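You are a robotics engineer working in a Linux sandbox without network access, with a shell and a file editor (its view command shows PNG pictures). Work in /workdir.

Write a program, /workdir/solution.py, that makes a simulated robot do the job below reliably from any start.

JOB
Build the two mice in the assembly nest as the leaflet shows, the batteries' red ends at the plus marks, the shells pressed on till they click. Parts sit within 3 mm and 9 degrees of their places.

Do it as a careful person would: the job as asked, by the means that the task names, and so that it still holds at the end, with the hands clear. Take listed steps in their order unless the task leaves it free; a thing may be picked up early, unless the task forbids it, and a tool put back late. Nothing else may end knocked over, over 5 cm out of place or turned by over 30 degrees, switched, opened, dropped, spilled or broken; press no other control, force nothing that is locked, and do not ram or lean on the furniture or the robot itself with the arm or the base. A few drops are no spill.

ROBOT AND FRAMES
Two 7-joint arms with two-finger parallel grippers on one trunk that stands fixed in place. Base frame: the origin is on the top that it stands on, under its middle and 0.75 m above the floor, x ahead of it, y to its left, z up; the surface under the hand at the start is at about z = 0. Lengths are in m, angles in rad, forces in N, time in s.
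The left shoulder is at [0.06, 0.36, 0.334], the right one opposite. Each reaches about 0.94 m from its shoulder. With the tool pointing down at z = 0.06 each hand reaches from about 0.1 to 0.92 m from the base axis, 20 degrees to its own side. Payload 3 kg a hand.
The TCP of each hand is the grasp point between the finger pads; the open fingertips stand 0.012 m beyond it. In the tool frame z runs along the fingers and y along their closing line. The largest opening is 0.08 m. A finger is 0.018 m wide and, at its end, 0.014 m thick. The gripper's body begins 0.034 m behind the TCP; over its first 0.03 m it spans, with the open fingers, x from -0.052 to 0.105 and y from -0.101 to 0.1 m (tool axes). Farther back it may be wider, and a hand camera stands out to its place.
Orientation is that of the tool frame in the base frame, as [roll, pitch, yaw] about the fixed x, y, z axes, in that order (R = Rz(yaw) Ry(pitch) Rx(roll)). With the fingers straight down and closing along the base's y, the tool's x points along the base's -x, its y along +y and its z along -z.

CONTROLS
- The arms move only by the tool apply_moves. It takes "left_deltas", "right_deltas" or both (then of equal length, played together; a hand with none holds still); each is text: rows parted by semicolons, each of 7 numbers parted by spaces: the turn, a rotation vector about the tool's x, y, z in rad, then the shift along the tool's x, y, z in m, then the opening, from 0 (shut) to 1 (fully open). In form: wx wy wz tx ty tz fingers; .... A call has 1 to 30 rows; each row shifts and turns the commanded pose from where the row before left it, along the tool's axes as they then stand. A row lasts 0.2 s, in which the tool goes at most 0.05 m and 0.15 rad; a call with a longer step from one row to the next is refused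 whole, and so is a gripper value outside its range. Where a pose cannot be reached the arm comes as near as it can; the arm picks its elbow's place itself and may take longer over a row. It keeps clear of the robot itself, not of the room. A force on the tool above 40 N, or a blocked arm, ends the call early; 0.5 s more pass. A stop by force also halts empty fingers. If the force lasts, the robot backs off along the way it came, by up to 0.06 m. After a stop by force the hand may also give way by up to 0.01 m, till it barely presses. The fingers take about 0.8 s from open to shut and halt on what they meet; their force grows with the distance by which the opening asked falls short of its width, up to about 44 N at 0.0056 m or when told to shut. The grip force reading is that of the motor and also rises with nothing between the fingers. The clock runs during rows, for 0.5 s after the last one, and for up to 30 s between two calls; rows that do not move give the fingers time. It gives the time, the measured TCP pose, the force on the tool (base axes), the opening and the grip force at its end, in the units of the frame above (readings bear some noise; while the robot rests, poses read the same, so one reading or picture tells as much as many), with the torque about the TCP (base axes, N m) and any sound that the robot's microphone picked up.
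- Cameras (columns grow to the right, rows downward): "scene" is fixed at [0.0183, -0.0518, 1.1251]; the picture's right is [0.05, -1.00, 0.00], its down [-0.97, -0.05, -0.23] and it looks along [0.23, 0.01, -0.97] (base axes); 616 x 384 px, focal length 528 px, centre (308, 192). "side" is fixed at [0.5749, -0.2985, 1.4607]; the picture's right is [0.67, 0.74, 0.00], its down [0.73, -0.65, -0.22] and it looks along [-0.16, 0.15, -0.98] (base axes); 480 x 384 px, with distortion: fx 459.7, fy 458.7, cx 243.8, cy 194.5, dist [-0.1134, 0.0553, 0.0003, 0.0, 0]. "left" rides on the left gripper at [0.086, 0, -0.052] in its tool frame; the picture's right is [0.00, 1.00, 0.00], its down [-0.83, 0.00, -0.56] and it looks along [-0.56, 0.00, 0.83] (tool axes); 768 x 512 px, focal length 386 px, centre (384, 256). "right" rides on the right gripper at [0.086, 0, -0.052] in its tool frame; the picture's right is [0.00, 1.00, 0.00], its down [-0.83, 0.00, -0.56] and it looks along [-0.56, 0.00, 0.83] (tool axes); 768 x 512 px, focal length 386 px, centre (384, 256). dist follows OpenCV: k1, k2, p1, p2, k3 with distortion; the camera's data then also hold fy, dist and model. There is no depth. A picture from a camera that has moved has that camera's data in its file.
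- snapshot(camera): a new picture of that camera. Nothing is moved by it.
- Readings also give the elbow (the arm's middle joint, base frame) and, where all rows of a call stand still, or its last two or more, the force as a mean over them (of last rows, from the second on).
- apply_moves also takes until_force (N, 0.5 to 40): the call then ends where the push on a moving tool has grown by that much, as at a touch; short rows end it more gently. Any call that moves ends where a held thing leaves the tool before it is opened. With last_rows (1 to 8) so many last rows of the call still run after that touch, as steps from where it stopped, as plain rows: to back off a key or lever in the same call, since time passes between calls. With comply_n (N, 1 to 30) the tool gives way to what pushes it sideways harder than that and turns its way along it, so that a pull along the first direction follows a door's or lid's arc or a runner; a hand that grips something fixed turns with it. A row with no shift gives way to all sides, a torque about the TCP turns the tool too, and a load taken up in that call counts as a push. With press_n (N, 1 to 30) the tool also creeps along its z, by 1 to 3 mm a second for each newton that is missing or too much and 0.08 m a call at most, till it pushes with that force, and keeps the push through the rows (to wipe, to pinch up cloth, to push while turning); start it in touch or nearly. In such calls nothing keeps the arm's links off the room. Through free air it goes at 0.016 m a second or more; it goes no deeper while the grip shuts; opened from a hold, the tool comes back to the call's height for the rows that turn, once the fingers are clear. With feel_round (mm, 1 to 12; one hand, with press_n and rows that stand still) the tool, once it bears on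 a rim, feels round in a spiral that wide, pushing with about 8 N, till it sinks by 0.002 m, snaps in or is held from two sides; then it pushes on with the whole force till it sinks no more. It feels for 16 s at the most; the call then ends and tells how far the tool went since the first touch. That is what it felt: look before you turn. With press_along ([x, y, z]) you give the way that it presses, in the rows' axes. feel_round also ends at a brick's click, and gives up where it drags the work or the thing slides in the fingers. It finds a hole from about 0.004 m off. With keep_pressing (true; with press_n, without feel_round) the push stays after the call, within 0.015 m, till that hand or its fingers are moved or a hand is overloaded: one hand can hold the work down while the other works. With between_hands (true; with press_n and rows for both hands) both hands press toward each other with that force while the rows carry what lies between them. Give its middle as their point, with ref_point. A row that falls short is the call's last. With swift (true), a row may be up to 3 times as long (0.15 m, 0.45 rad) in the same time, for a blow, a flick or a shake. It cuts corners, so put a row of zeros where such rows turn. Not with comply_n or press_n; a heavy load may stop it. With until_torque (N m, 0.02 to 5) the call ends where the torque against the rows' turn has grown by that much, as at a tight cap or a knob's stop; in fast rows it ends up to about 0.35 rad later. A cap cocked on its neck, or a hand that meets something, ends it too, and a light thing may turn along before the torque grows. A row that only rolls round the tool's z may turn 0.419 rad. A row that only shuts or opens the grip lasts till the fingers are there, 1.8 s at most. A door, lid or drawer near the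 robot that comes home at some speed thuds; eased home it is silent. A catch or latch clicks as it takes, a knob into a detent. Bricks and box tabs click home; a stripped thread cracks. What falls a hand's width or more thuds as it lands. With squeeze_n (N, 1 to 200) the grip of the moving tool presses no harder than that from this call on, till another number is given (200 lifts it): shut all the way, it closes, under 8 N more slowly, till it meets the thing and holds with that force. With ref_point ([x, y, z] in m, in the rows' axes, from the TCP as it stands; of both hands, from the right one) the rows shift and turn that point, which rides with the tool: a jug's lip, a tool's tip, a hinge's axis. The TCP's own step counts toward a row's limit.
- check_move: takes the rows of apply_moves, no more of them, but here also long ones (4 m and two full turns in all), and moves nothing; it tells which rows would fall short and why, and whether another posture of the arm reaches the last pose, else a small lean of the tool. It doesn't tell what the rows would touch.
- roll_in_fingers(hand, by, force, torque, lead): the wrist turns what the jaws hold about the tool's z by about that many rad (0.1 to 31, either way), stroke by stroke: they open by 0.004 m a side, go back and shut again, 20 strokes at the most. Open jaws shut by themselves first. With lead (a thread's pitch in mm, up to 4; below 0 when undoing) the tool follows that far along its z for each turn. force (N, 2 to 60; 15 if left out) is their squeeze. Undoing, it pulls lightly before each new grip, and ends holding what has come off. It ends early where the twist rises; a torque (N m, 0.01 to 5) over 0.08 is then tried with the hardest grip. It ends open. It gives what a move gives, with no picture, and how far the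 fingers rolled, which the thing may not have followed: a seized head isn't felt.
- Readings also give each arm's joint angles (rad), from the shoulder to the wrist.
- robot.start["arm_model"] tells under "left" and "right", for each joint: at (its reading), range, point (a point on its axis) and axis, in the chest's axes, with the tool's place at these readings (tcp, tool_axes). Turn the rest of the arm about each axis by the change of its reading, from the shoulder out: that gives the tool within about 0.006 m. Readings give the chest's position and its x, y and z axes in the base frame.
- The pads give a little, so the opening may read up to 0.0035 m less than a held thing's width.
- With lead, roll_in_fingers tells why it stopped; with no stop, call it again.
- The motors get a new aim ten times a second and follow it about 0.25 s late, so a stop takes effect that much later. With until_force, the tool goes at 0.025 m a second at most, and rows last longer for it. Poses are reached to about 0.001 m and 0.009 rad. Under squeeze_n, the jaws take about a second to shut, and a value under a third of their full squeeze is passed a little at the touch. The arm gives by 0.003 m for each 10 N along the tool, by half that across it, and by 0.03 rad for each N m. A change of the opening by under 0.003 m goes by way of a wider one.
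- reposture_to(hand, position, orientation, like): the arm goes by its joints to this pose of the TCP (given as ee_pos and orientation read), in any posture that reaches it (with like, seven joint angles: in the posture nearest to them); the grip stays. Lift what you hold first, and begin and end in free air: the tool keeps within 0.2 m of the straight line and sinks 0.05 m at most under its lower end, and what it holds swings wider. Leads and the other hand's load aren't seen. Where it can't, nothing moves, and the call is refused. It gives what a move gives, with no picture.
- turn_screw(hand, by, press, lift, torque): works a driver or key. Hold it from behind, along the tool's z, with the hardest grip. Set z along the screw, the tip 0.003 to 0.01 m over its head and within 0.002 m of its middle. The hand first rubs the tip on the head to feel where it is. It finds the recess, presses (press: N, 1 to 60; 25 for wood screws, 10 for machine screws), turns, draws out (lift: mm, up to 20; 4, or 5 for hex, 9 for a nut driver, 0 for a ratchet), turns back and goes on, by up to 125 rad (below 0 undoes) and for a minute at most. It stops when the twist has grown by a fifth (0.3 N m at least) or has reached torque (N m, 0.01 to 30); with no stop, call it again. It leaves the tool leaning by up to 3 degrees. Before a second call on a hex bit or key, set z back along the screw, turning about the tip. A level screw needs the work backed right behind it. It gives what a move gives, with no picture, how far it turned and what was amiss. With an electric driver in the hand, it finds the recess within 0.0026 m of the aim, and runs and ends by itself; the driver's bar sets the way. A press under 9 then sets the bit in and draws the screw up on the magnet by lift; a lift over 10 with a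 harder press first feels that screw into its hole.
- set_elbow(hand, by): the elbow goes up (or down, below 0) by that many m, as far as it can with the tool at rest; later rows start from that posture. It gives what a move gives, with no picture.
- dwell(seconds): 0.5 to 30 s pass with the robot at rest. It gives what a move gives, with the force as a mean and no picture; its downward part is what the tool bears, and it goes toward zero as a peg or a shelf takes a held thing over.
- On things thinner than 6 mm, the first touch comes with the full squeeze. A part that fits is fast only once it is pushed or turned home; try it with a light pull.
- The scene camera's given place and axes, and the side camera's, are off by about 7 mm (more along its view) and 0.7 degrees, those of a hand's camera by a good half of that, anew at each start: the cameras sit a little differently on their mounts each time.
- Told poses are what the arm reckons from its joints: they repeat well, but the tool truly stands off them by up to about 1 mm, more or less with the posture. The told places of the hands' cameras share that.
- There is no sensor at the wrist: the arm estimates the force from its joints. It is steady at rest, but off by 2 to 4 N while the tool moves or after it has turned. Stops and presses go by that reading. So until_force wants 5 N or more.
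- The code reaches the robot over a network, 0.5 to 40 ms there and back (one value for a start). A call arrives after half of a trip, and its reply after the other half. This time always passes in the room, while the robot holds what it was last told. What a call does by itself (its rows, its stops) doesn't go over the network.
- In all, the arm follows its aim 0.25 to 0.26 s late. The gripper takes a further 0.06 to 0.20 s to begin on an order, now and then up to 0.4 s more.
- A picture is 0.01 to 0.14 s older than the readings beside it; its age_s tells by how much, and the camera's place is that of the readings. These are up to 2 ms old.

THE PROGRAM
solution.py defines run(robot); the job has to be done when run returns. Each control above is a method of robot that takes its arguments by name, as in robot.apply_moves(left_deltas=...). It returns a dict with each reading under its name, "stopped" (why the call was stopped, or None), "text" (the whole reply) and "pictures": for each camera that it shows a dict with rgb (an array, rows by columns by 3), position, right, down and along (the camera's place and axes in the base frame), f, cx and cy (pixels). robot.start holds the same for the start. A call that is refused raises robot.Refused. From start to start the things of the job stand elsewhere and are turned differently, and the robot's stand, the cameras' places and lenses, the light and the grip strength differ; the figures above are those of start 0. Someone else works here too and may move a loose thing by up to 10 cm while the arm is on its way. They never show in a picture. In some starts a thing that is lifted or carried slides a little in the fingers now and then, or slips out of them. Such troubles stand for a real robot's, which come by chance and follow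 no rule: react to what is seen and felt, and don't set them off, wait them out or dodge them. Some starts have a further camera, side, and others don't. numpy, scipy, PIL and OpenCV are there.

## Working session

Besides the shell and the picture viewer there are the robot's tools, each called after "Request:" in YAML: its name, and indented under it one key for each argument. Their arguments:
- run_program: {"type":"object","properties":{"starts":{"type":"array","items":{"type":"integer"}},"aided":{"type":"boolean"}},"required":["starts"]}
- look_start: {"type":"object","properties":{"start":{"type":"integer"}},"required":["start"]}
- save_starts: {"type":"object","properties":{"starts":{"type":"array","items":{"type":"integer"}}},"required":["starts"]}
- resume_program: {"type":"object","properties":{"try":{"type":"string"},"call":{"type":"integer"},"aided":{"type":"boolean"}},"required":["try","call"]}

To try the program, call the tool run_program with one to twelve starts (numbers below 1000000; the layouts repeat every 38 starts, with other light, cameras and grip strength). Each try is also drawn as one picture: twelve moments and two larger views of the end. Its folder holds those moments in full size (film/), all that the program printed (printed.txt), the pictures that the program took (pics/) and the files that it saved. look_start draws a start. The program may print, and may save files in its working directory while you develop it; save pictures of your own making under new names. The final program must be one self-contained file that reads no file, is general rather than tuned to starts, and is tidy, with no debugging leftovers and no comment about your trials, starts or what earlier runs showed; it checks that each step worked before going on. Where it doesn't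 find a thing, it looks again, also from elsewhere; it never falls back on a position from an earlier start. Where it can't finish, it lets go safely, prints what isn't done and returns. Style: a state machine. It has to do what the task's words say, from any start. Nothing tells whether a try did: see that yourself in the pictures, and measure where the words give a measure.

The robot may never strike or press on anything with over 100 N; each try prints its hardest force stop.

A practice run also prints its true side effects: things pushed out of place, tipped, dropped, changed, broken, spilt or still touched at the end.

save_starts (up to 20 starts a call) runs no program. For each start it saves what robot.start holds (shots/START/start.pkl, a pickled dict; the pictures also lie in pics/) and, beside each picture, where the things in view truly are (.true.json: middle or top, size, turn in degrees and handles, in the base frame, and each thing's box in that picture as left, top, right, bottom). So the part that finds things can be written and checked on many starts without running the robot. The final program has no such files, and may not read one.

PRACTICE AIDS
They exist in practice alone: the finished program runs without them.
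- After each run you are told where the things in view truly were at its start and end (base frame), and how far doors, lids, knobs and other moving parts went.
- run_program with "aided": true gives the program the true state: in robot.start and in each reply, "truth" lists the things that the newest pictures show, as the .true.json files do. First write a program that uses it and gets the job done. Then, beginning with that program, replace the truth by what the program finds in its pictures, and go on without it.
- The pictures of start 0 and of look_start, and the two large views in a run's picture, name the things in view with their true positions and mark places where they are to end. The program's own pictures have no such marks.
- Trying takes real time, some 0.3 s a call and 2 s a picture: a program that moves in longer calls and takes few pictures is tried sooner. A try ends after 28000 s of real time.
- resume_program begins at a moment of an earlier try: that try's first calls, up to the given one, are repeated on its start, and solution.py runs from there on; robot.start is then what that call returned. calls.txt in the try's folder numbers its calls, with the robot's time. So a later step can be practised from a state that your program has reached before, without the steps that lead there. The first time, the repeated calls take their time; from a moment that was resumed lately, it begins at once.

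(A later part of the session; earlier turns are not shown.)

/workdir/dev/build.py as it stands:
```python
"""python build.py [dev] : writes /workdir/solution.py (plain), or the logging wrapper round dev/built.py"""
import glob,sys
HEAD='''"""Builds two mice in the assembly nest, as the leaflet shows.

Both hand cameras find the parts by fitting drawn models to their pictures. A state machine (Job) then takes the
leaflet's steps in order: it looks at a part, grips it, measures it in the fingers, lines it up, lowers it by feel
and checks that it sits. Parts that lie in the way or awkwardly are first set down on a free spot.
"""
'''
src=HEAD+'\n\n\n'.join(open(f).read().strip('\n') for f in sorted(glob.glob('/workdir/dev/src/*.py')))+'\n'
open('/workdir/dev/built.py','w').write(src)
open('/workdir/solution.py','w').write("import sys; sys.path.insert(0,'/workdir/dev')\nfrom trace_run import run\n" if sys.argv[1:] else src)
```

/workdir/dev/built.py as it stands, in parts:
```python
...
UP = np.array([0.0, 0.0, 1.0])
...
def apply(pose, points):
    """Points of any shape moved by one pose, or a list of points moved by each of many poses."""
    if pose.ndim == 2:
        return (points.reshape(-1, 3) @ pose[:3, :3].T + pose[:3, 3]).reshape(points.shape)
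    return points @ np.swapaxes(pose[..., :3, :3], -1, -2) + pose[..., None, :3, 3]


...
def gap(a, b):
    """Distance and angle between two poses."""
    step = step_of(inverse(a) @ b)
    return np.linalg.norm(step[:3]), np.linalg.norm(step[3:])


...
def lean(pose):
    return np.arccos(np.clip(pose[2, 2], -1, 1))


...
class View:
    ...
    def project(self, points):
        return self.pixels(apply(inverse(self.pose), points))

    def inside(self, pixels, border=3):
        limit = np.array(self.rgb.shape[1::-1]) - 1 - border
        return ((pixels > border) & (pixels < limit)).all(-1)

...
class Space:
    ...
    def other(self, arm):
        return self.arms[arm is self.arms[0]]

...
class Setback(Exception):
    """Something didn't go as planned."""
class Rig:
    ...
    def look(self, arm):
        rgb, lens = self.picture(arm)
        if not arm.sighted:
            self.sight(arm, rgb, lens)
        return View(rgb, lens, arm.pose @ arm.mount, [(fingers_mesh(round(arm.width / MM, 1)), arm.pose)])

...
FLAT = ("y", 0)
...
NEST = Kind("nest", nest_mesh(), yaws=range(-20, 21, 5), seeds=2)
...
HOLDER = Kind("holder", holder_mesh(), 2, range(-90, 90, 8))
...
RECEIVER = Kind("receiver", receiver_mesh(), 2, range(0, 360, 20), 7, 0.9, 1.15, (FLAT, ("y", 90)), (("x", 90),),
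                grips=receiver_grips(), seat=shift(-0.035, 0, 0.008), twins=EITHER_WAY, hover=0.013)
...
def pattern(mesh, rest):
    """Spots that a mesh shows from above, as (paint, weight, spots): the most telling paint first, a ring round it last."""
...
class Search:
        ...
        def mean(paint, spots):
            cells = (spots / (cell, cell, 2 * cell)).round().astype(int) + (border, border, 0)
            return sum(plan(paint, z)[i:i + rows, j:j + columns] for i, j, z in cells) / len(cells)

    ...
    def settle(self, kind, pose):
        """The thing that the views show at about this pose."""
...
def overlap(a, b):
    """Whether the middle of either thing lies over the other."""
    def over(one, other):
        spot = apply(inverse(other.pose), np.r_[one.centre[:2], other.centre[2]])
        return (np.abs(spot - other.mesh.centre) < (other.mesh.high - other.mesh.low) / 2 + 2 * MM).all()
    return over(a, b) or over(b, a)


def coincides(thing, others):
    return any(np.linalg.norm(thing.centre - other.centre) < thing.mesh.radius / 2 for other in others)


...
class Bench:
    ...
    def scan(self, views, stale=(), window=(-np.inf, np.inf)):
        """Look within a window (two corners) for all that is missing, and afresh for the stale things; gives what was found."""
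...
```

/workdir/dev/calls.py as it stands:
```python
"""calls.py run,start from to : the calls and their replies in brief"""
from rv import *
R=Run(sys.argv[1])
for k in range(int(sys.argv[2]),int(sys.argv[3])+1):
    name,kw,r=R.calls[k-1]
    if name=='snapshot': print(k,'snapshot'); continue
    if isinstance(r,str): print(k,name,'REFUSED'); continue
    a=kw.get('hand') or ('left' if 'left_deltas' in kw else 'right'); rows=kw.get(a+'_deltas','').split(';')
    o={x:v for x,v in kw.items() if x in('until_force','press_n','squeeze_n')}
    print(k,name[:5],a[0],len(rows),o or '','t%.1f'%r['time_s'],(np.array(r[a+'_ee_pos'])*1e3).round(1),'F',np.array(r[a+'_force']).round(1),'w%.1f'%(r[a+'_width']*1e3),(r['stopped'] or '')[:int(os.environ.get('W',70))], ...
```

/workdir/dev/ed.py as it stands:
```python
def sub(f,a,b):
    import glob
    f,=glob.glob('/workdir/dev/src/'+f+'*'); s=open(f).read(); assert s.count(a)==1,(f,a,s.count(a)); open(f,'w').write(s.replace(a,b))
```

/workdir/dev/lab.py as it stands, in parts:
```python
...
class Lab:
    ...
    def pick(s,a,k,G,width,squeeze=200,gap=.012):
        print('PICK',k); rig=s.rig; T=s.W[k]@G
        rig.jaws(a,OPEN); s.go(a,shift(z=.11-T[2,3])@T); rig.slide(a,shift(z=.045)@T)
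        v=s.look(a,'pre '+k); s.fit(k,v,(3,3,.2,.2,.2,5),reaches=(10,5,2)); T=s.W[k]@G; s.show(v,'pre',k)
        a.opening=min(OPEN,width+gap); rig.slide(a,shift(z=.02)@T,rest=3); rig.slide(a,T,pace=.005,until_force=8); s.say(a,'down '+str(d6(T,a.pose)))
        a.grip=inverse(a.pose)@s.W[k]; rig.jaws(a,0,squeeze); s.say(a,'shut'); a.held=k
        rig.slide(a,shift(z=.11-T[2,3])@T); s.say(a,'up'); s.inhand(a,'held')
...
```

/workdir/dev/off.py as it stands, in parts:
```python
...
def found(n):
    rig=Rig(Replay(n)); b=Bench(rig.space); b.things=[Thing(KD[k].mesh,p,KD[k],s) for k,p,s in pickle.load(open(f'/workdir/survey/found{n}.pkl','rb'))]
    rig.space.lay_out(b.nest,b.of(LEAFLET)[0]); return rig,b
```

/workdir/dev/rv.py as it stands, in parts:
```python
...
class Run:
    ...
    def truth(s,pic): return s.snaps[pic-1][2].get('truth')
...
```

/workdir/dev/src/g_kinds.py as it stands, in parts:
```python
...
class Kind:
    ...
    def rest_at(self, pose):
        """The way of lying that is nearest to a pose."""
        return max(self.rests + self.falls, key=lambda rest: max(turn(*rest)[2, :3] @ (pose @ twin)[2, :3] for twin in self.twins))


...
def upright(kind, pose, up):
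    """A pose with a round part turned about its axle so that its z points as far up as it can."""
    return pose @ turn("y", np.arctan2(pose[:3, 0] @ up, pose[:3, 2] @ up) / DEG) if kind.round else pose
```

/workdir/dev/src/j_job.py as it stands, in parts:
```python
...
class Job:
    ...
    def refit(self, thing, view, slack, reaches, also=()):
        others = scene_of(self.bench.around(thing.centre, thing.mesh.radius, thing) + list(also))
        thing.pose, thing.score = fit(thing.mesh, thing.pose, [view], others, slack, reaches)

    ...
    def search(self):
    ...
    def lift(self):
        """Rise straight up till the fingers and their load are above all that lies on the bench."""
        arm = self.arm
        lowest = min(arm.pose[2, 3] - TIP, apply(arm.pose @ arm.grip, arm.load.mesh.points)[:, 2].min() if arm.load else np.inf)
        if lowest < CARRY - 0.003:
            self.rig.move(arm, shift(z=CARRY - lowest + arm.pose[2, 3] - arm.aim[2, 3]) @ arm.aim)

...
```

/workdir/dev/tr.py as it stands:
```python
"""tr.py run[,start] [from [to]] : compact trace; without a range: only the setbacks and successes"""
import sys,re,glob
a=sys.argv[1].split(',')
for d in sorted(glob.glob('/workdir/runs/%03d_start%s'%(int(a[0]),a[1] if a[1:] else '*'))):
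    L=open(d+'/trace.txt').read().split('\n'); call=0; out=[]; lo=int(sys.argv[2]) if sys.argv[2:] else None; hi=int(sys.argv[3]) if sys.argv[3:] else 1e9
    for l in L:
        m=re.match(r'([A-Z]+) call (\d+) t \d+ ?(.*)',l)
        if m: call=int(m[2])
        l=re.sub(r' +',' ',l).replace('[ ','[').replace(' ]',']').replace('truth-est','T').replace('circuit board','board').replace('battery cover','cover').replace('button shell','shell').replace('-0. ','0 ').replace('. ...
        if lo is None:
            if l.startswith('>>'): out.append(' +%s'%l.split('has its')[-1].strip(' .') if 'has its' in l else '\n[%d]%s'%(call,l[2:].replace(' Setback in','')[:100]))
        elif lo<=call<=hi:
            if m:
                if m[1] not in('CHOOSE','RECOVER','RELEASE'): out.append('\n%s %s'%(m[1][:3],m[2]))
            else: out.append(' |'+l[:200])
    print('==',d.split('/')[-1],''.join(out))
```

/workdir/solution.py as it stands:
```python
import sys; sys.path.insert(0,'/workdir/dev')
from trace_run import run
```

View /workdir/v/rv.png

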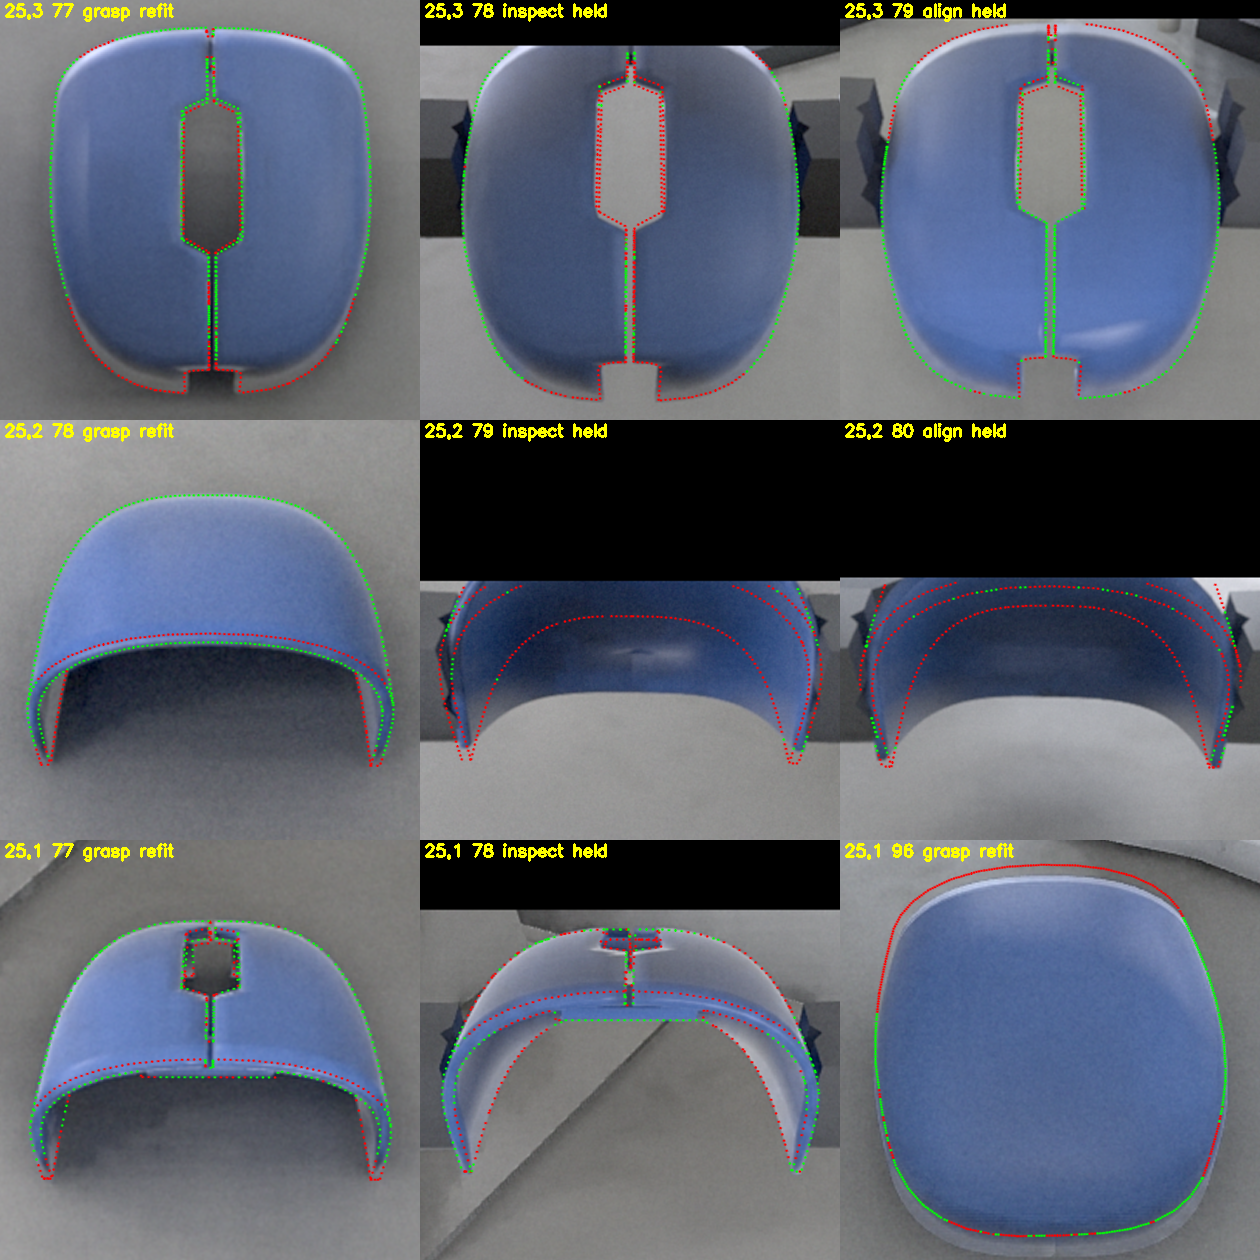

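```bash
cd /workdir/dev; python - <<'E'
from ed import sub
sub('h_','''        """The nearest view that shows all of a thing, or else the nearest few that show some of it."""
        spots = apply(pose, np.vstack([spots for _, weight, spots in pattern(mesh, rest) if weight > 0]))
        shares = []
        for view, covered in sorted(self.views, key=lambda pair: np.linalg.norm(pair[0].pose[:3, 3] - spots.mean(0))):
            pixels = view.project(spots)
            column, row = pixels[view.inside(pixels)].astype(int).T
            shares.append(((~covered[row, column]).sum() / len(spots), view))
            if shares[-1][0] > 0.9:
                return [view]
        return [view for share, view in sorted(shares, key=lambda pair: -pair[0])[:2] if share > 0.15]
''','''        """The close views that show all of a thing, or else the nearest that does, or else those that show most of it."""
        spots = apply(pose, np.vstack([spots for _, weight, spots in pattern(mesh, rest) if weight > 0]))
        shares, distances = {}, {view: np.linalg.norm(view.pose[:3, 3] - spots.mean(0)) for view, _ in self.views}
        for view, covered in self.views:
            pixels = view.project(spots)
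            column, row = pixels[view.inside(pixels)].astype(int).T
            shares[view] = (~covered[row, column]).sum() / len(spots)
        whole = sorted((view for view in shares if shares[view] > 0.9), key=distances.get)
        most = [view for view in sorted(shares, key=shares.get, reverse=True)[:2] if shares[view] > 0.15]
        return [view for view in whole if distances[view] < 0.25] or whole[:1] or most
''')
sub('h_','''        return [search.settle(kind, pose) for pose in hints] + [thing for thing in found if not coincides(thing, ghosts)]
''','''        found = [search.settle(kind, pose) for pose in hints] + [thing for thing in found if not coincides(thing, ghosts)]
        if kind is RECEIVER:    # the cap of a lying one looks like a standing one, and its plug much like the table
            lying = [thing for thing in found if kind.rest_at(thing.pose) is not FLAT and thing.score > kind.least]
            return [thing for thing in found
                    if thing in lying or not any(overlap(thing, other) and other.score > thing.score - 0.38 for other in lying)]
        return found
''')
sub('g_','range(0, 360, 20), 7, 0.9, 1.15,','range(0, 360, 20), 7, 0.9, 1.1,')
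sub('j_','''        self.surveys = self.sweeps''','''        self.second_views = []                          # a view from the side that didn't agree with the one from above
        self.surveys = self.sweeps''')
sub('j_','found = self.bench.scan([view], set(stale),','found = self.bench.scan([view] + self.second_views, set(stale),')
sub('j_','''        self.refit(part, rig.look(arm), (2, 2, 1.5, 3, 3, 3) if aslant else (2, 2, 0.35, 0.4, 0.4, 3), (12, 4, 2))
        part.pose = upright(part.kind, part.pose, UP)
        if part.score < 0.3 or gap(before, part.pose)[0] > 0.006:
            part.pose = before
            self.planner.spoilt[arm, pick.grip] -= 1.5
            raise Setback(f"the {part.kind.name} doesn't show where it lay")
''','''        view = rig.look(arm)
        self.refit(part, view, (2, 2, 1.5, 3, 3, 3) if aslant else (2, 2, 0.35, 0.4, 0.4, 3), (12, 4, 2))
        part.pose = upright(part.kind, part.pose, UP)
        if part.score < (0.3 if part.kind.clicks or self.second_views else 0.5) or gap(before, part.pose)[0] > 0.006:
            part.pose, self.second_views = before, [view]
            self.planner.spoilt[arm, pick.grip] -= 1.5
            raise Setback(f"the {part.kind.name} doesn't show where it lay")
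        self.second_views = []
''')
sub('j_','''        arm, rig = reach.arm, self.rig
        self.lift()
''','''        arm, rig = reach.arm, self.rig
        self.second_views = []
        self.lift()
''')
sub('j_','((0, 0), (0.004, 0), (0, 12), (0, -12))','((0, 0), (0.004, 0), (0, 12), (0, -12), (0.002, 24), (0.002, -24))')
E
cat > t_rx2.py <<'E'
from rv import *
R=Run('25,9'); rig,b=found(9)
def go(pics,c):
    b.things=[t for t in b.things if t.kind is not RECEIVER and np.linalg.norm(t.centre-c)>0.05 or t.kind in (NEST,HOLDER)]
    f=b.scan([R.view(p) for p in pics],(),(c[:2]-.05,c[:2]+.05))
    print(pics,[(t.kind.name,'%.2f'%t.score,'%.0f'%np.degrees(lean(t.pose)),(t.centre-c)*1e3) for t in f if t.kind is RECEIVER])
for pics in ([63],[65,64],[70],[72,71],[73],[75],[75,74],[79,78],[83],[85,84],[89],[91,90],[97,96],[58],[58,59]):
    t=[np.array(t['centre']) for t in R.truth(pics[0]) if t['name']=='small receiver' and 'centre' in t]
    v=R.view(pics[0]); t=min(t,key=lambda c:np.linalg.norm((c-v.pose[:3,3])[:2]))
    go(pics,t)
E
OMP_NUM_THREADS=1 python t_rx2.py; python build.py dev
```

```text
[63] [('receiver', '1.17', '89', array([-1.28, -0.5 , -0.24]))]
[65, 64] [('receiver', '1.37', '89', array([-0.96,  0.09, -0.69]))]
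[70] [('receiver', '1.15', '89', array([-1.01, -0.11, -0.21]))]
[72, 71] [('receiver', '1.28', '90', array([-0.69,  0.1 ,  0.67])), ('receiver', '0.92', '0', array([-2.76, 11.17,  5.09]))]
[73] [('receiver', '1.26', '92', array([-0.74, -0.27, -0.32]))]
[75] [('receiver', '1.24', '89', array([-1.05,  0.21, -0.24]))]
[75, 74] [('receiver', '1.11', '83', array([-0.71,  0.02, -0.27]))]
[79, 78] [('receiver', '1.17', '84', array([-0.73, -0.4 , -1.12])), ('receiver', '1.07', '0', array([ 4.98, 10.42,  5.11]))]
[83] [('receiver', '1.19', '90', array([-1.23, -0.64, -0.24]))]
[85, 84] [('receiver', '1.19', '89', array([-0.62,  0.02, -0.79]))]
[89] [('receiver', '1.40', '90', array([-1.08,  0.65, -0.19]))]
[91, 90] [('receiver', '1.44', '84', array([-0.66,  0.17, -0.2 ])), ('receiver', '0.92', '91', array([10.73,  0.35,  0.42]))]
[97, 96] [('receiver', '1.50', '91', array([-0.86,  0.38,  0.14])), ('receiver', '0.95', '88', array([10.47,  0.64,  0.03]))]
[58] [('receiver', '1.47', '0', array([0.27, 0.33, 0.1 ]))]
[58, 59] [('receiver', '1.50', '0', array([-0.83, -0.15,  0.03])), ('receiver', '0.91', '0', array([-7.07, -4.36, -0.01]))]
```

Request:
run_program:
  starts: [10,17,20,21,33,34,28,32]
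  aided: true

```text
start 10: the program ran to its end; ended at 992 s after 578 calls; force stops 0; side effects: none; picture: runs/026_start10/film.png
truly, at the start (base frame, m): white mouse base middle [0.4, 0.258, 0.008], turned -86.0 degrees; circuit board middle [0.196, 0.297, 0.009], turned 148.0 degrees; scroll wheel middle [0.28, 0.285, 0.026], turned -90.0 degrees; red-tipped battery middle [0.172, 0.022, 0.005], turned 38.0 degrees; small receiver middle [0.486, 0.169, 0.009], turned -128.0 degrees; blue mouse base middle [0.363, -0.108, 0.008], turned 97.0 degrees; circuit board middle [0.508, -0.24, 0.009], turned 102.0 degrees; scroll wheel middle [0.184, -0.126, 0.026], turned -117.0 degrees; red-tipped battery middle [0.174, -0.327, 0.005], turned 103.0 degrees; small receiver middle [0.223, 0.042, 0.009], turned 19.0 degrees; white button shell middle [0.397, 0.432, 0.015], turned -132.0 degrees; white battery cover middle [0.562, 0.354, 0.015], turned 40.0 degrees; blue button shell middle [0.423, -0.306, 0.015], turned -178.0 degrees; blue battery cover middle [0.253, -0.313, 0.015], turned -158.0 degrees; leaflet middle [0.617, 0.038, 0.133], turned -92.0 degrees; parts holder middle [0.184, -0.126, 0.014], turned -117.0 degrees
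truly, at the end (base frame, m): white mouse base middle [0.364, 0.095, 0.028], turned -91.0 degrees; circuit board middle [0.386, -0.015, 0.039], turned -90.0 degrees; scroll wheel middle [0.394, -0.015, 0.045], turned -90.0 degrees; red-tipped battery middle [0.348, 0.095, 0.033], turned -91.0 degrees; small receiver middle [0.332, -0.015, 0.037], turned -90.0 degrees; blue mouse base middle [0.366, -0.015, 0.028], turned -90.0 degrees; circuit board middle [0.383, 0.095, 0.039], turned -90.0 degrees; scroll wheel middle [0.391, 0.094, 0.045], turned 90.0 degrees; red-tipped battery middle [0.35, -0.015, 0.033], turned -90.0 degrees; small receiver middle [0.328, 0.096, 0.037], turned 89.0 degrees; white button shell middle [0.391, 0.094, 0.042], turned -90.0 degrees; white battery cover middle [0.337, 0.095, 0.042], turned -91.0 degrees; blue button shell middle [0.394, -0.015, 0.043], turned -90.0 degrees; blue battery cover middle [0.34, -0.015, 0.042], turned -90.0 degrees
[578] Both mice are built. | real 1077s wait 965s

start 17: the program ran to its end; ended at 1171 s after 626 calls; force stops 0; side effects: none; picture: runs/026_start17/film.png
truly, at the start (base frame, m): white mouse base middle [0.134, 0.177, 0.008], turned -101.0 degrees; circuit board middle [0.499, 0.342, 0.009], turned -16.0 degrees; scroll wheel middle [0.28, 0.185, 0.026], turned -90.0 degrees; red-tipped battery middle [0.372, -0.055, 0.013], turned -100.0 degrees; small receiver middle [0.379, 0.255, 0.009], turned 122.0 degrees; blue mouse base middle [0.394, -0.226, 0.008], turned 74.0 degrees; circuit board middle [0.439, -0.006, 0.017], turned 51.0 degrees; scroll wheel middle [0.236, -0.334, 0.026], turned -71.0 degrees; red-tipped battery middle [0.366, -0.495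, 0.005], turned -107.0 degrees; small receiver middle [0.141, -0.107, 0.009], turned 31.0 degrees; white button shell middle [0.138, 0.039, 0.015], turned -163.0 degrees; white battery cover middle [0.401, 0.352, 0.015], turned -109.0 degrees; blue button shell middle [0.631, -0.31, 0.015], turned -167.0 degrees; blue battery cover middle [0.403, -0.371, 0.015], turned 9.0 degrees; leaflet middle [0.605, -0.026, 0.133], turned -89.0 degrees; parts holder middle [0.236, -0.334, 0.014], turned -71.0 degrees
truly, at the end (base frame, m): white mouse base middle [0.366, -0.005, 0.028], turned -90.0 degrees; circuit board middle [0.386, -0.005, 0.039], turned -89.0 degrees; scroll wheel middle [0.394, -0.005, 0.045], turned -89.0 degrees; red-tipped battery middle [0.35, -0.006, 0.033], turned -90.0 degrees; small receiver middle [0.331, -0.005, 0.037], turned 91.0 degrees; blue mouse base middle [0.365, -0.116, 0.028], turned -89.0 degrees; circuit board middle [0.385, -0.116, 0.039], turned -89.0 degrees; scroll wheel middle [0.393, -0.115, 0.045], turned -89.0 degrees; red-tipped battery middle [0.35, -0.116, 0.033], turned -89.0 degrees; small receiver middle [0.33, -0.116, 0.037], turned 90.0 degrees; white button shell middle [0.393, -0.005, 0.042], turned -90.0 degrees; white battery cover middle [0.401, 0.352, 0.015], turned -109.0 degrees; blue button shell middle [0.583, -0.374, 0.015], turned -145.0 degrees; blue battery cover middle [0.403, -0.371, 0.015], turned 9.0 degrees
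[354] Setback in GRASP: the white button shell doesn't show where it lay
[454] Setback in EXAMINE: what seemed to be a blue button shell doesn't look like one from close by
[464] Setback in EXAMINE: what seemed to be a blue button shell doesn't look like one from close by
[474] Setback in EXAMINE: the blue button shell isn't where it was
[480] Setback in EXAMINE: what seemed to be a blue button shell doesn't look like one from close by
[621] Setback in SHOVE: the fingers met something beside the blue button shell
[626] Not built in: the blue mouse's blue button shell, the white mouse's white battery cover, the blue mouse's blue | real 1387s wait 1047s

start 20: the program ran to its end; ended at 1024 s after 518 calls; force stops 0; side effects: none; picture: runs/026_start20/film.png
truly, at the start (base frame, m): white mouse base middle [0.409, -0.088, 0.008], turned -88.0 degrees; circuit board middle [0.504, 0.14, 0.009], turned 88.0 degrees; scroll wheel middle [0.275, 0.012, 0.026], turned -96.0 degrees; red-tipped battery middle [0.288, 0.159, 0.005], turned 160.0 degrees; small receiver middle [0.109, -0.217, 0.009], turned -149.0 degrees; blue mouse base middle [0.231, -0.173, 0.008], turned 1.0 degrees; circuit board middle [0.2, -0.238, 0.012], turned 29.0 degrees; red-tipped battery middle [0.072, -0.479, 0.005], turned 36.0 degrees; small receiver middle [0.56, -0.6, 0.009], turned 88.0 degrees; white button shell middle [0.402, 0.029, 0.015], turned -99.0 degrees; white battery cover middle [0.111, 0.006, 0.015], turned 121.0 degrees; blue button shell middle [0.436, -0.485, 0.015], turned -116.0 degrees; blue battery cover middle [0.388, -0.754, 0.015], turned 26.0 degrees; leaflet middle [0.595, -0.222, 0.133], turned -91.0 degrees; parts holder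 middle [0.203, -0.422, 0.014], turned -85.0 degrees; parts holder middle [0.275, 0.012, 0.014], turned -96.0 degrees
truly, at the end (base frame, m): white mouse base middle [0.365, -0.206, 0.028], turned -89.0 degrees; circuit board middle [0.385, -0.206, 0.039], turned -90.0 degrees; scroll wheel middle [0.393, -0.207, 0.045], turned -89.0 degrees; red-tipped battery middle [0.349, -0.206, 0.033], turned -90.0 degrees; small receiver middle [0.109, -0.217, 0.009], turned -149.0 degrees; blue mouse base middle [0.37, -0.317, 0.03], turned -84.0 degrees; circuit board middle [0.389, -0.317, 0.041], turned -85.0 degrees; scroll wheel middle [0.397, -0.318, 0.047], turned 95.0 degrees; red-tipped battery middle [-0.033, -0.407, 0.005], turned 67.0 degrees; small receiver middle [0.56, -0.6, 0.009], turned 88.0 degrees; white button shell middle [0.402, 0.029, 0.015], turned -99.0 degrees; white battery cover middle [0.111, 0.006, 0.015], turned 121.0 degrees; blue button shell middle [0.436, -0.485, 0.015], turned -116.0 degrees; blue battery cover middle [0.388, -0.754, 0.015], turned 26.0 degrees
[214] Setback in GRASP: the fingers shut to 13.9 mm on the wheel
[237] Setback in GRASP: the fingers shut to 13.9 mm on the wheel
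[320] Setback in GRASP: the fingers shut to 0.0 mm on the battery
[324] Setback in EXAMINE: the battery isn't where it was
[343] Setback in EXAMINE: what seemed to be a battery doesn't look like one from close by
[515] Setback in PLAN: there is no way to grip the battery
[518] Not built in: the blue mouse's battery, the white mouse's receiver, the blue mouse's receiver, the white mouse | real 1228s wait 871s

start 21: the program ran to its end; ended at 1228 s after 559 calls; force stops 0; side effects: none; picture: runs/026_start21/film.png
truly, at the start (base frame, m): white mouse base middle [0.222, 0.007, 0.008], turned 180.0 degrees; circuit board middle [0.387, 0.481, 0.009], turned -68.0 degrees; scroll wheel middle [0.207, 0.213, 0.026], turned -105.0 degrees; red-tipped battery middle [0.57, 0.529, 0.005], turned 47.0 degrees; small receiver middle [0.225, 0.392, 0.009], turned 40.0 degrees; blue mouse base middle [0.391, -0.108, 0.008], turned -87.0 degrees; circuit board middle [0.467, -0.007, 0.013], turned -127.0 degrees; scroll wheel middle [0.271, -0.174, 0.026], turned -93.0 degrees; red-tipped battery middle [0.159, -0.298, 0.005], turned 47.0 degrees; small receiver middle [0.266, -0.293, 0.009], turned 99.0 degrees; white button shell middle [0.365, 0.248, 0.015], turned 162.0 degrees; white battery cover middle [0.358, 0.369, 0.015], turned 168.0 degrees; blue button shell middle [0.5, -0.172, 0.015], turned -68.0 degrees; blue battery cover middle [0.403, -0.338, 0.015], turned 100.0 degrees; leaflet middle [0.619, 0.09, 0.133], turned -90.0 degrees; parts holder middle [0.271, -0.174, 0.014], turned -93.0 degrees
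truly, at the end (base frame, m): white mouse base middle [0.365, 0.145, 0.028], turned -90.0 degrees; circuit board middle [0.385, 0.145, 0.039], turned -90.0 degrees; scroll wheel middle [0.393, 0.145, 0.045], turned -90.0 degrees; red-tipped battery middle [0.35, 0.035, 0.033], turned -90.0 degrees; small receiver middle [0.205, 0.065, 0.009], turned -135.0 degrees; blue mouse base middle [0.366, 0.035, 0.028], turned -90.0 degrees; circuit board middle [0.385, 0.035, 0.039], turned -90.0 degrees; scroll wheel middle [0.393, 0.035, 0.045], turned 90.0 degrees; red-tipped battery middle [0.349, 0.144, 0.033], turned -90.0 degrees; small receiver middle [0.331, 0.035, 0.037], turned -91.0 degrees; white button shell middle [0.365, 0.248, 0.015], turned 162.0 degrees; white battery cover middle [0.358, 0.369, 0.015], turned 168.0 degrees; blue button shell middle [0.5, -0.172, 0.015], turned -68.0 degrees; blue battery cover middle [0.403, -0.338, 0.015], turned 100.0 degrees
[175] Setback in ALIGN: the wheel has shifted in the fingers
[182] Setback in ALIGN: the wheel has shifted in the fingers
[257] Setback in GRASP: the left arm was stopped: it fell short
[269] Setback in GRASP: the left arm was stopped: it fell short
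[279] Setback in GRASP: the right arm was stopped: it fell short
[557] Setback in EXAMINE: the receiver isn't where it was
[559] Not built in: the white mouse's receiver, the white mouse's white button shell, the blue mouse's blue button s | real 1577s wait 1027s

start 33: the program ran to its end; ended at 386 s after 210 calls; force stops 0; side effects: none; picture: runs/026_start33/film.png
truly, at the start (base frame, m): white mouse base middle [0.223, 0.554, 0.008], turned 174.0 degrees; circuit board middle [0.178, 0.399, 0.009], turned 65.0 degrees; scroll wheel middle [0.28, 0.385, 0.026], turned -90.0 degrees; red-tipped battery middle [0.187, 0.236, 0.005], turned 69.0 degrees; small receiver middle [0.603, 0.413, 0.009], turned -52.0 degrees; blue mouse base middle [0.516, -0.228, 0.008], turned -153.0 degrees; circuit board middle [0.139, -0.091, 0.009], turned -70.0 degrees; scroll wheel middle [0.215, -0.103, 0.026], turned -77.0 degrees; red-tipped battery middle [0.444, 0.036, 0.013], turned 88.0 degrees; small receiver middle [0.377, -0.316, 0.009], turned 68.0 degrees; white button shell middle [0.258, 0.176, 0.015], turned -86.0 degrees; white battery cover middle [0.421, 0.533, 0.015], turned 144.0 degrees; blue button shell middle [0.346, -0.027, 0.015], turned -53.0 degrees; blue battery cover middle [0.384, -0.144, 0.015], turned 69.0 degrees; leaflet middle [0.586, 0.136, 0.133], turned -86.0 degrees; parts holder middle [0.28, 0.385, 0.014], turned -90.0 degrees
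truly, at the end (base frame, m): white mouse base middle [0.222, 0.554, 0.008], turned 174.0 degrees; circuit board middle [0.178, 0.399, 0.009], turned 65.0 degrees; scroll wheel middle [0.28, 0.385, 0.026], turned -90.0 degrees; red-tipped battery middle [0.187, 0.236, 0.005], turned 69.0 degrees; small receiver middle [0.603, 0.413, 0.009], turned -52.0 degrees; blue mouse base middle [0.365, 0.086, 0.028], turned -90.0 degrees; circuit board middle [0.139, -0.091, 0.009], turned -70.0 degrees; scroll wheel middle [0.215, -0.103, 0.026], turned -77.0 degrees; red-tipped battery middle [0.399, 0.421, 0.005], turned 45.0 degrees; small receiver middle [0.377, -0.316, 0.009], turned 68.0 degrees; white button shell middle [0.18, 0.101, 0.015], turned 90.0 degrees; white battery cover middle [0.421, 0.533, 0.015], turned 144.0 degrees; blue button shell middle [0.346, -0.027, 0.015], turned -53.0 degrees; blue battery cover middle [0.384, -0.144, 0.015], turned 69.0 degrees
[73] Setback in ALIGN: the blue base has shifted in the fingers
[78] Setback in ALIGN: the left arm was stopped: stopped (left hand): the held thing left the tool; the commanded p
[130] Setback in ALIGN: the blue base has shifted in the fingers
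[186] Setback in ALIGN: the left arm has no clear way
[187] Setback in ALIGN: the left arm has no clear way
[201] Setback while putting the white base away: the left arm has no clear way
[210] Not built in: the white mouse's white base, the white mouse's circuit board, the blue mouse's circuit board, t | real 505s wait 373s

start 34: the program ran to its end; ended at 959 s after 583 calls; force stops 1, the hardest at 40 N; side effects: none; picture: runs/026_start34/film.png
truly, at the start (base frame, m): white mouse base middle [0.532, 0.086, 0.008], turned 43.0 degrees; circuit board middle [0.446, 0.293, 0.009], turned 98.0 degrees; scroll wheel middle [0.293, 0.049, 0.026], turned -91.0 degrees; red-tipped battery middle [0.15, 0.083, 0.005], turned -121.0 degrees; small receiver middle [0.275, 0.15, 0.004], turned 88.0 degrees; blue mouse base middle [0.201, -0.132, 0.008], turned -147.0 degrees; circuit board middle [0.241, -0.555, 0.009], turned 108.0 degrees; scroll wheel middle [0.227, -0.323, 0.026], turned -90.0 degrees; red-tipped battery middle [0.46, -0.419, 0.005], turned 41.0 degrees; white button shell middle [0.419, 0.05, 0.015], turned 14.0 degrees; white battery cover middle [0.335, 0.246, 0.015], turned -5.0 degrees; blue button shell middle [0.441, -0.341, 0.015], turned -47.0 degrees; blue battery cover middle [0.498, -0.493, 0.015], turned 19.0 degrees; leaflet middle [0.609, -0.209, 0.133], turned -87.0 degrees; parts holder middle [0.293, 0.049, 0.014], turned -91.0 degrees; parts holder middle [0.227, -0.323, 0.014], turned -90.0 degrees
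truly, at the end (base frame, m): white mouse base middle [0.366, -0.105, 0.028], turned -89.0 degrees; circuit board middle [0.386, -0.105, 0.039], turned -89.0 degrees; scroll wheel middle [0.394, -0.104, 0.045], turned 91.0 degrees; red-tipped battery middle [0.349, -0.214, 0.033], turned -90.0 degrees; small receiver middle [0.332, -0.106, 0.037], turned 91.0 degrees; blue mouse base middle [0.366, -0.215, 0.028], turned -90.0 degrees; scroll wheel middle [0.393, -0.215, 0.045], turned -90.0 degrees; red-tipped battery middle [0.351, -0.106, 0.033], turned -89.0 degrees; white button shell middle [0.394, -0.105, 0.043], turned -89.0 degrees; white battery cover middle [0.34, -0.106, 0.042], turned -89.0 degrees; blue button shell middle [0.393, -0.215, 0.042], turned -90.0 degrees; blue battery cover middle [0.34, -0.215, 0.042], turned -90.0 degrees
[369] Setback in ALIGN: the left arm was stopped: it fell short
[380] Setback in LOWER: the receiver stopped 6.6 mm short
[388] Setback in LOWER: the receiver stopped 6.9 mm short
[396] Setback in LOWER: the receiver stopped 7.2 mm short
[583] Both mice are built. | real 1069s wait 946s

start 28: the program ran to its end; ended at 374 s after 229 calls; force stops 0; side effects: wm blue base on the floor; picture: runs/026_start28/film.png
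truly, at the start (base frame, m): white mouse base middle [0.189, -0.282, 0.008], turned 51.0 degrees; circuit board middle [0.403, -0.06, 0.009], turned 14.0 degrees; scroll wheel middle [0.172, -0.034, 0.026], turned -118.0 degrees; red-tipped battery middle [0.388, 0.039, 0.005], turned -69.0 degrees; small receiver middle [0.399, 0.087, 0.009], turned 71.0 degrees; blue mouse base middle [0.353, -0.711, 0.008], turned 43.0 degrees; circuit board middle [0.486, -0.304, 0.009], turned 87.0 degrees; scroll wheel middle [0.371, -0.479, 0.026], turned -114.0 degrees; red-tipped battery middle [0.327, -0.252, 0.013], turned -3.0 degrees; white button shell middle [0.475, -0.044, 0.015], turned -10.0 degrees; white battery cover middle [0.259, 0.116, 0.015], turned 16.0 degrees; blue button shell middle [0.545, -0.574, 0.015], turned -23.0 degrees; blue battery cover middle [0.15, -0.48, 0.015], turned 93.0 degrees; parts holder middle [0.371, -0.479, 0.014], turned -114.0 degrees; leaflet middle [0.619, -0.26, 0.133], turned -90.0 degrees; parts holder middle [0.172, -0.033, 0.014], turned -118.0 degrees
truly, at the end (base frame, m): white mouse base middle [0.365, -0.205, 0.028], turned -90.0 degrees; circuit board middle [0.403, -0.06, 0.009], turned 14.0 degrees; scroll wheel middle [0.172, -0.034, 0.026], turned -118.0 degrees; red-tipped battery middle [0.388, 0.039, 0.005], turned -69.0 degrees; small receiver middle [0.399, 0.087, 0.009], turned 71.0 degrees; blue mouse base middle [0.663, -0.959, -0.742], turned -129.0 degrees; circuit board middle [0.486, -0.304, 0.009], turned 87.0 degrees; scroll wheel middle [0.371, -0.479, 0.026], turned -114.0 degrees; red-tipped battery middle [0.301, -0.059, 0.005], turned -44.0 degrees; small receiver middle [0.321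, -0.623, 0.009], turned 127.0 degrees; white button shell middle [0.475, -0.044, 0.015], turned -10.0 degrees; white battery cover middle [0.259, 0.116, 0.015], turned 16.0 degrees; blue button shell middle [0.545, -0.574, 0.015], turned -23.0 degrees; blue battery cover middle [0.15, -0.48, 0.015], turned 93.0 degrees
[68] Setback in ALIGN: the right arm was stopped: stopped (right hand): the held thing left the tool; the commanded
[113] Setback in EXAMINE: the blue base isn't where it was
[196] Setback in GRASP: the white base doesn't show where it lay
[229] Not built in: the blue mouse's blue base, the white mouse's circuit board, the blue mouse's circuit board, the | real 424s wait 330s

start 32: the program ran to its end; ended at 1253 s after 753 calls; force stops 0; side effects: none; picture: runs/026_start32/film.png
truly, at the start (base frame, m): white mouse base middle [0.167, -0.104, 0.008], turned 127.0 degrees; circuit board middle [0.237, -0.053, 0.009], turned 43.0 degrees; red-tipped battery middle [0.101, 0.164, 0.005], turned -130.0 degrees; small receiver middle [0.458, -0.195, 0.009], turned 146.0 degrees; blue mouse base middle [0.468, -0.466, 0.008], turned -167.0 degrees; circuit board middle [0.361, -0.169, 0.019], turned -19.0 degrees; scroll wheel middle [0.34, -0.279, 0.026], turned -82.0 degrees; red-tipped battery middle [0.214, -0.438, 0.005], turned 166.0 degrees; white button shell middle [0.479, 0.276, 0.015], turned 89.0 degrees; white battery cover middle [0.465, 0.378, 0.015], turned -170.0 degrees; blue button shell middle [0.539, -0.291, 0.015], turned -98.0 degrees; blue battery cover middle [0.106, -0.229, 0.015], turned -93.0 degrees; leaflet middle [0.602, -0.024, 0.133], turned -95.0 degrees; parts holder middle [0.34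, -0.279, 0.014], turned -82.0 degrees
truly, at the end (base frame, m): white mouse base middle [0.365, -0.005, 0.028], turned -89.0 degrees; circuit board middle [0.385, -0.005, 0.039], turned -89.0 degrees; scroll wheel middle [0.393, -0.005, 0.045], turned 92.0 degrees; red-tipped battery middle [0.349, -0.005, 0.033], turned -89.0 degrees; blue mouse base middle [0.365, -0.115, 0.028], turned -90.0 degrees; circuit board middle [0.385, -0.115, 0.039], turned -90.0 degrees; scroll wheel middle [0.393, -0.115, 0.045], turned 90.0 degrees; red-tipped battery middle [0.349, -0.116, 0.033], turned -90.0 degrees; white button shell middle [0.392, -0.004, 0.042], turned -90.0 degrees; white battery cover middle [0.339, -0.005, 0.042], turned -89.0 degrees; blue button shell middle [0.392, -0.115, 0.042], turned -90.0 degrees; blue battery cover middle [0.339, -0.116, 0.042], turned -90.0 degrees
[151] Setback in ALIGN: the circuit board has shifted in the fingers
[503] Setback in LOWER: the blue button shell stopped 7.1 mm short
[510] Setback in ALIGN: the blue button shell has shifted in the fingers
[518] Setback in LOWER: the blue button shell stopped 8.4 mm short
[527] Setback in LOWER: the blue button shell stopped 10.8 mm short
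[688] Setback in GRASP: the fingers met something 3 mm above the blue battery cover
[753] Both mice are built. | real 1483s wait 1310s
```

```bash
cd /workdir; cd dev; python tr.py 26,28 50 130 | cut -c1-330; python calls.py 26,28 60 70 | cut -c1-330
```

```text
== 026_start28 
EXA 51 | found blue base 1.57; receiver 1.58 pic 12
PLA 56 | pick right grip 0 cost 0.0 total 3.4 gap 12 [353.2 -710.7 8.1] ['blue'] [-0.9 0.2 0 2.5 0 0.4 -3.2] T [-0.2 -0.3 -0.1] tilt 0/0
GRA 56 | refit blue base [-0.3 0.1 0.2 0.1 0.1 0] 0.70 pic 13 T [-0.4 0 -0.3] tilt 0/0
INS 65 | grip [-0.4 -0.1 0.2] [-0.3 -0.1 -0.4] moved 0.8 score 0.44 w 56.1 pic 14 T [0.1 -0.1 0.3] tilt 0/0 | put blue cost 3.4 [359.7 -314.6 33.1] [-0.5 0.4 0.8 2.5 2.5 -0.5 -2.2]
ALI 66 | call 68 reposture_to stopped (right hand): the held thing left the tool; the commanded pose is now the measured one thud, thud |>> Setback in ALIGN: the right arm was stopped: stopped (right hand): the held thing left the tool; the commanded pose is now the measured one
SEA 69 | found pic 15
SEA 72 | found pic 16
SEA 74 | found holder 1.12; blue shell 1.39; receiver 1.66 pic 17
SEA 76 | found holder 1.01; receiver 1.69 pic 18
SEA 79 | found holder 1.31; board 1.30; blue shell 1.22; wheel 1.11 pic 19
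SEA 82 | found blue cover 1.69; white base 1.38 pic 20
SEA 85 | found board 1.33; board 1.23; white shell 1.48; battery 1.55; battery 1.38; receiver 1.71 pic 21
SEA 88 | found holder 1.24; white base 1.37; wheel 1.13; battery 1.53 pic 22
SEA 91 | found board 1.08; white cover 1.54; battery 1.36; receiver 1.61 pic 23
SEA 96 | found holder 1.11; white cover 1.63; wheel 1.16 pic 24
SEA 99 | found pic 25
SEA 101 | found white cover 1.61; receiver 1.69 pic 26
SEA 103 | found holder 1.17; wheel 1.21 pic 27
SEA 107 | found holder 1.34; board 1.25; wheel 1.12; battery 1.53; battery 1.49; receiver 1.60 pic 28
SEA 109 | found blue base 0.67; battery 1.39; receiver 1.59 pic 29
EXA 111 | found pic 30 |>> Setback in EXAMINE: the blue base isn't where it was
SEA 113 | found pic 31
SEA 115 | found pic 32
SEA 117 | found white base 1.36 pic 33
SEA 124 | found pic 34
SEA 126 | found board 1.36; white shell 1.52; battery 1.60; receiver 1.68 pic 35
60 apply r 4 {'until_force': 10} t109.4 [ 357.1 -713.7   58.3] F [ 0.5 -0.3 -0.1] w79.9   
61 snapshot
62 apply r 5 {'until_force': 10} t111.5 [ 357.3 -714.    41.7] F [-1.3 -0.3  0.6] w69.0   
63 apply r 10 {'until_force': 7} t114.0 [ 357.3 -714.2   13.6] F [ 1.   0.4 -0.3] w69.0   
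64 apply r 3 {'squeeze_n': 200} t115.3 [ 357.3 -714.2   13.5] F [ 1.2  0.6 -0.2] w56.1   
65 apply r 6  t117.0 [ 357.5 -714.    85.1] F [-0.2 -0.5 -0.8] w56.1   
66 snapshot
67 repos r 1  t119.3 [ 450.3 -753.2  162.3] F [ 0.4 -0.2 -2.1] w56.1   
68 repos r 1  t121.2 [ 465.9 -771.   238.3] F [-0.1 -1.6  1.5] w0.0 stopped (right hand): the held thing left the tool; the commanded pose thud, thud 
69 apply r 3 {'squeeze_n': 200} t123.1 [ 465.9 -771.   238.2] F [ 0.4 -1.2  1.5] w79.9   
70 repos r 1  t124.8 [ 460.  -758.1  160.9] F [0.1 1.2 0.7] w79.9   
```

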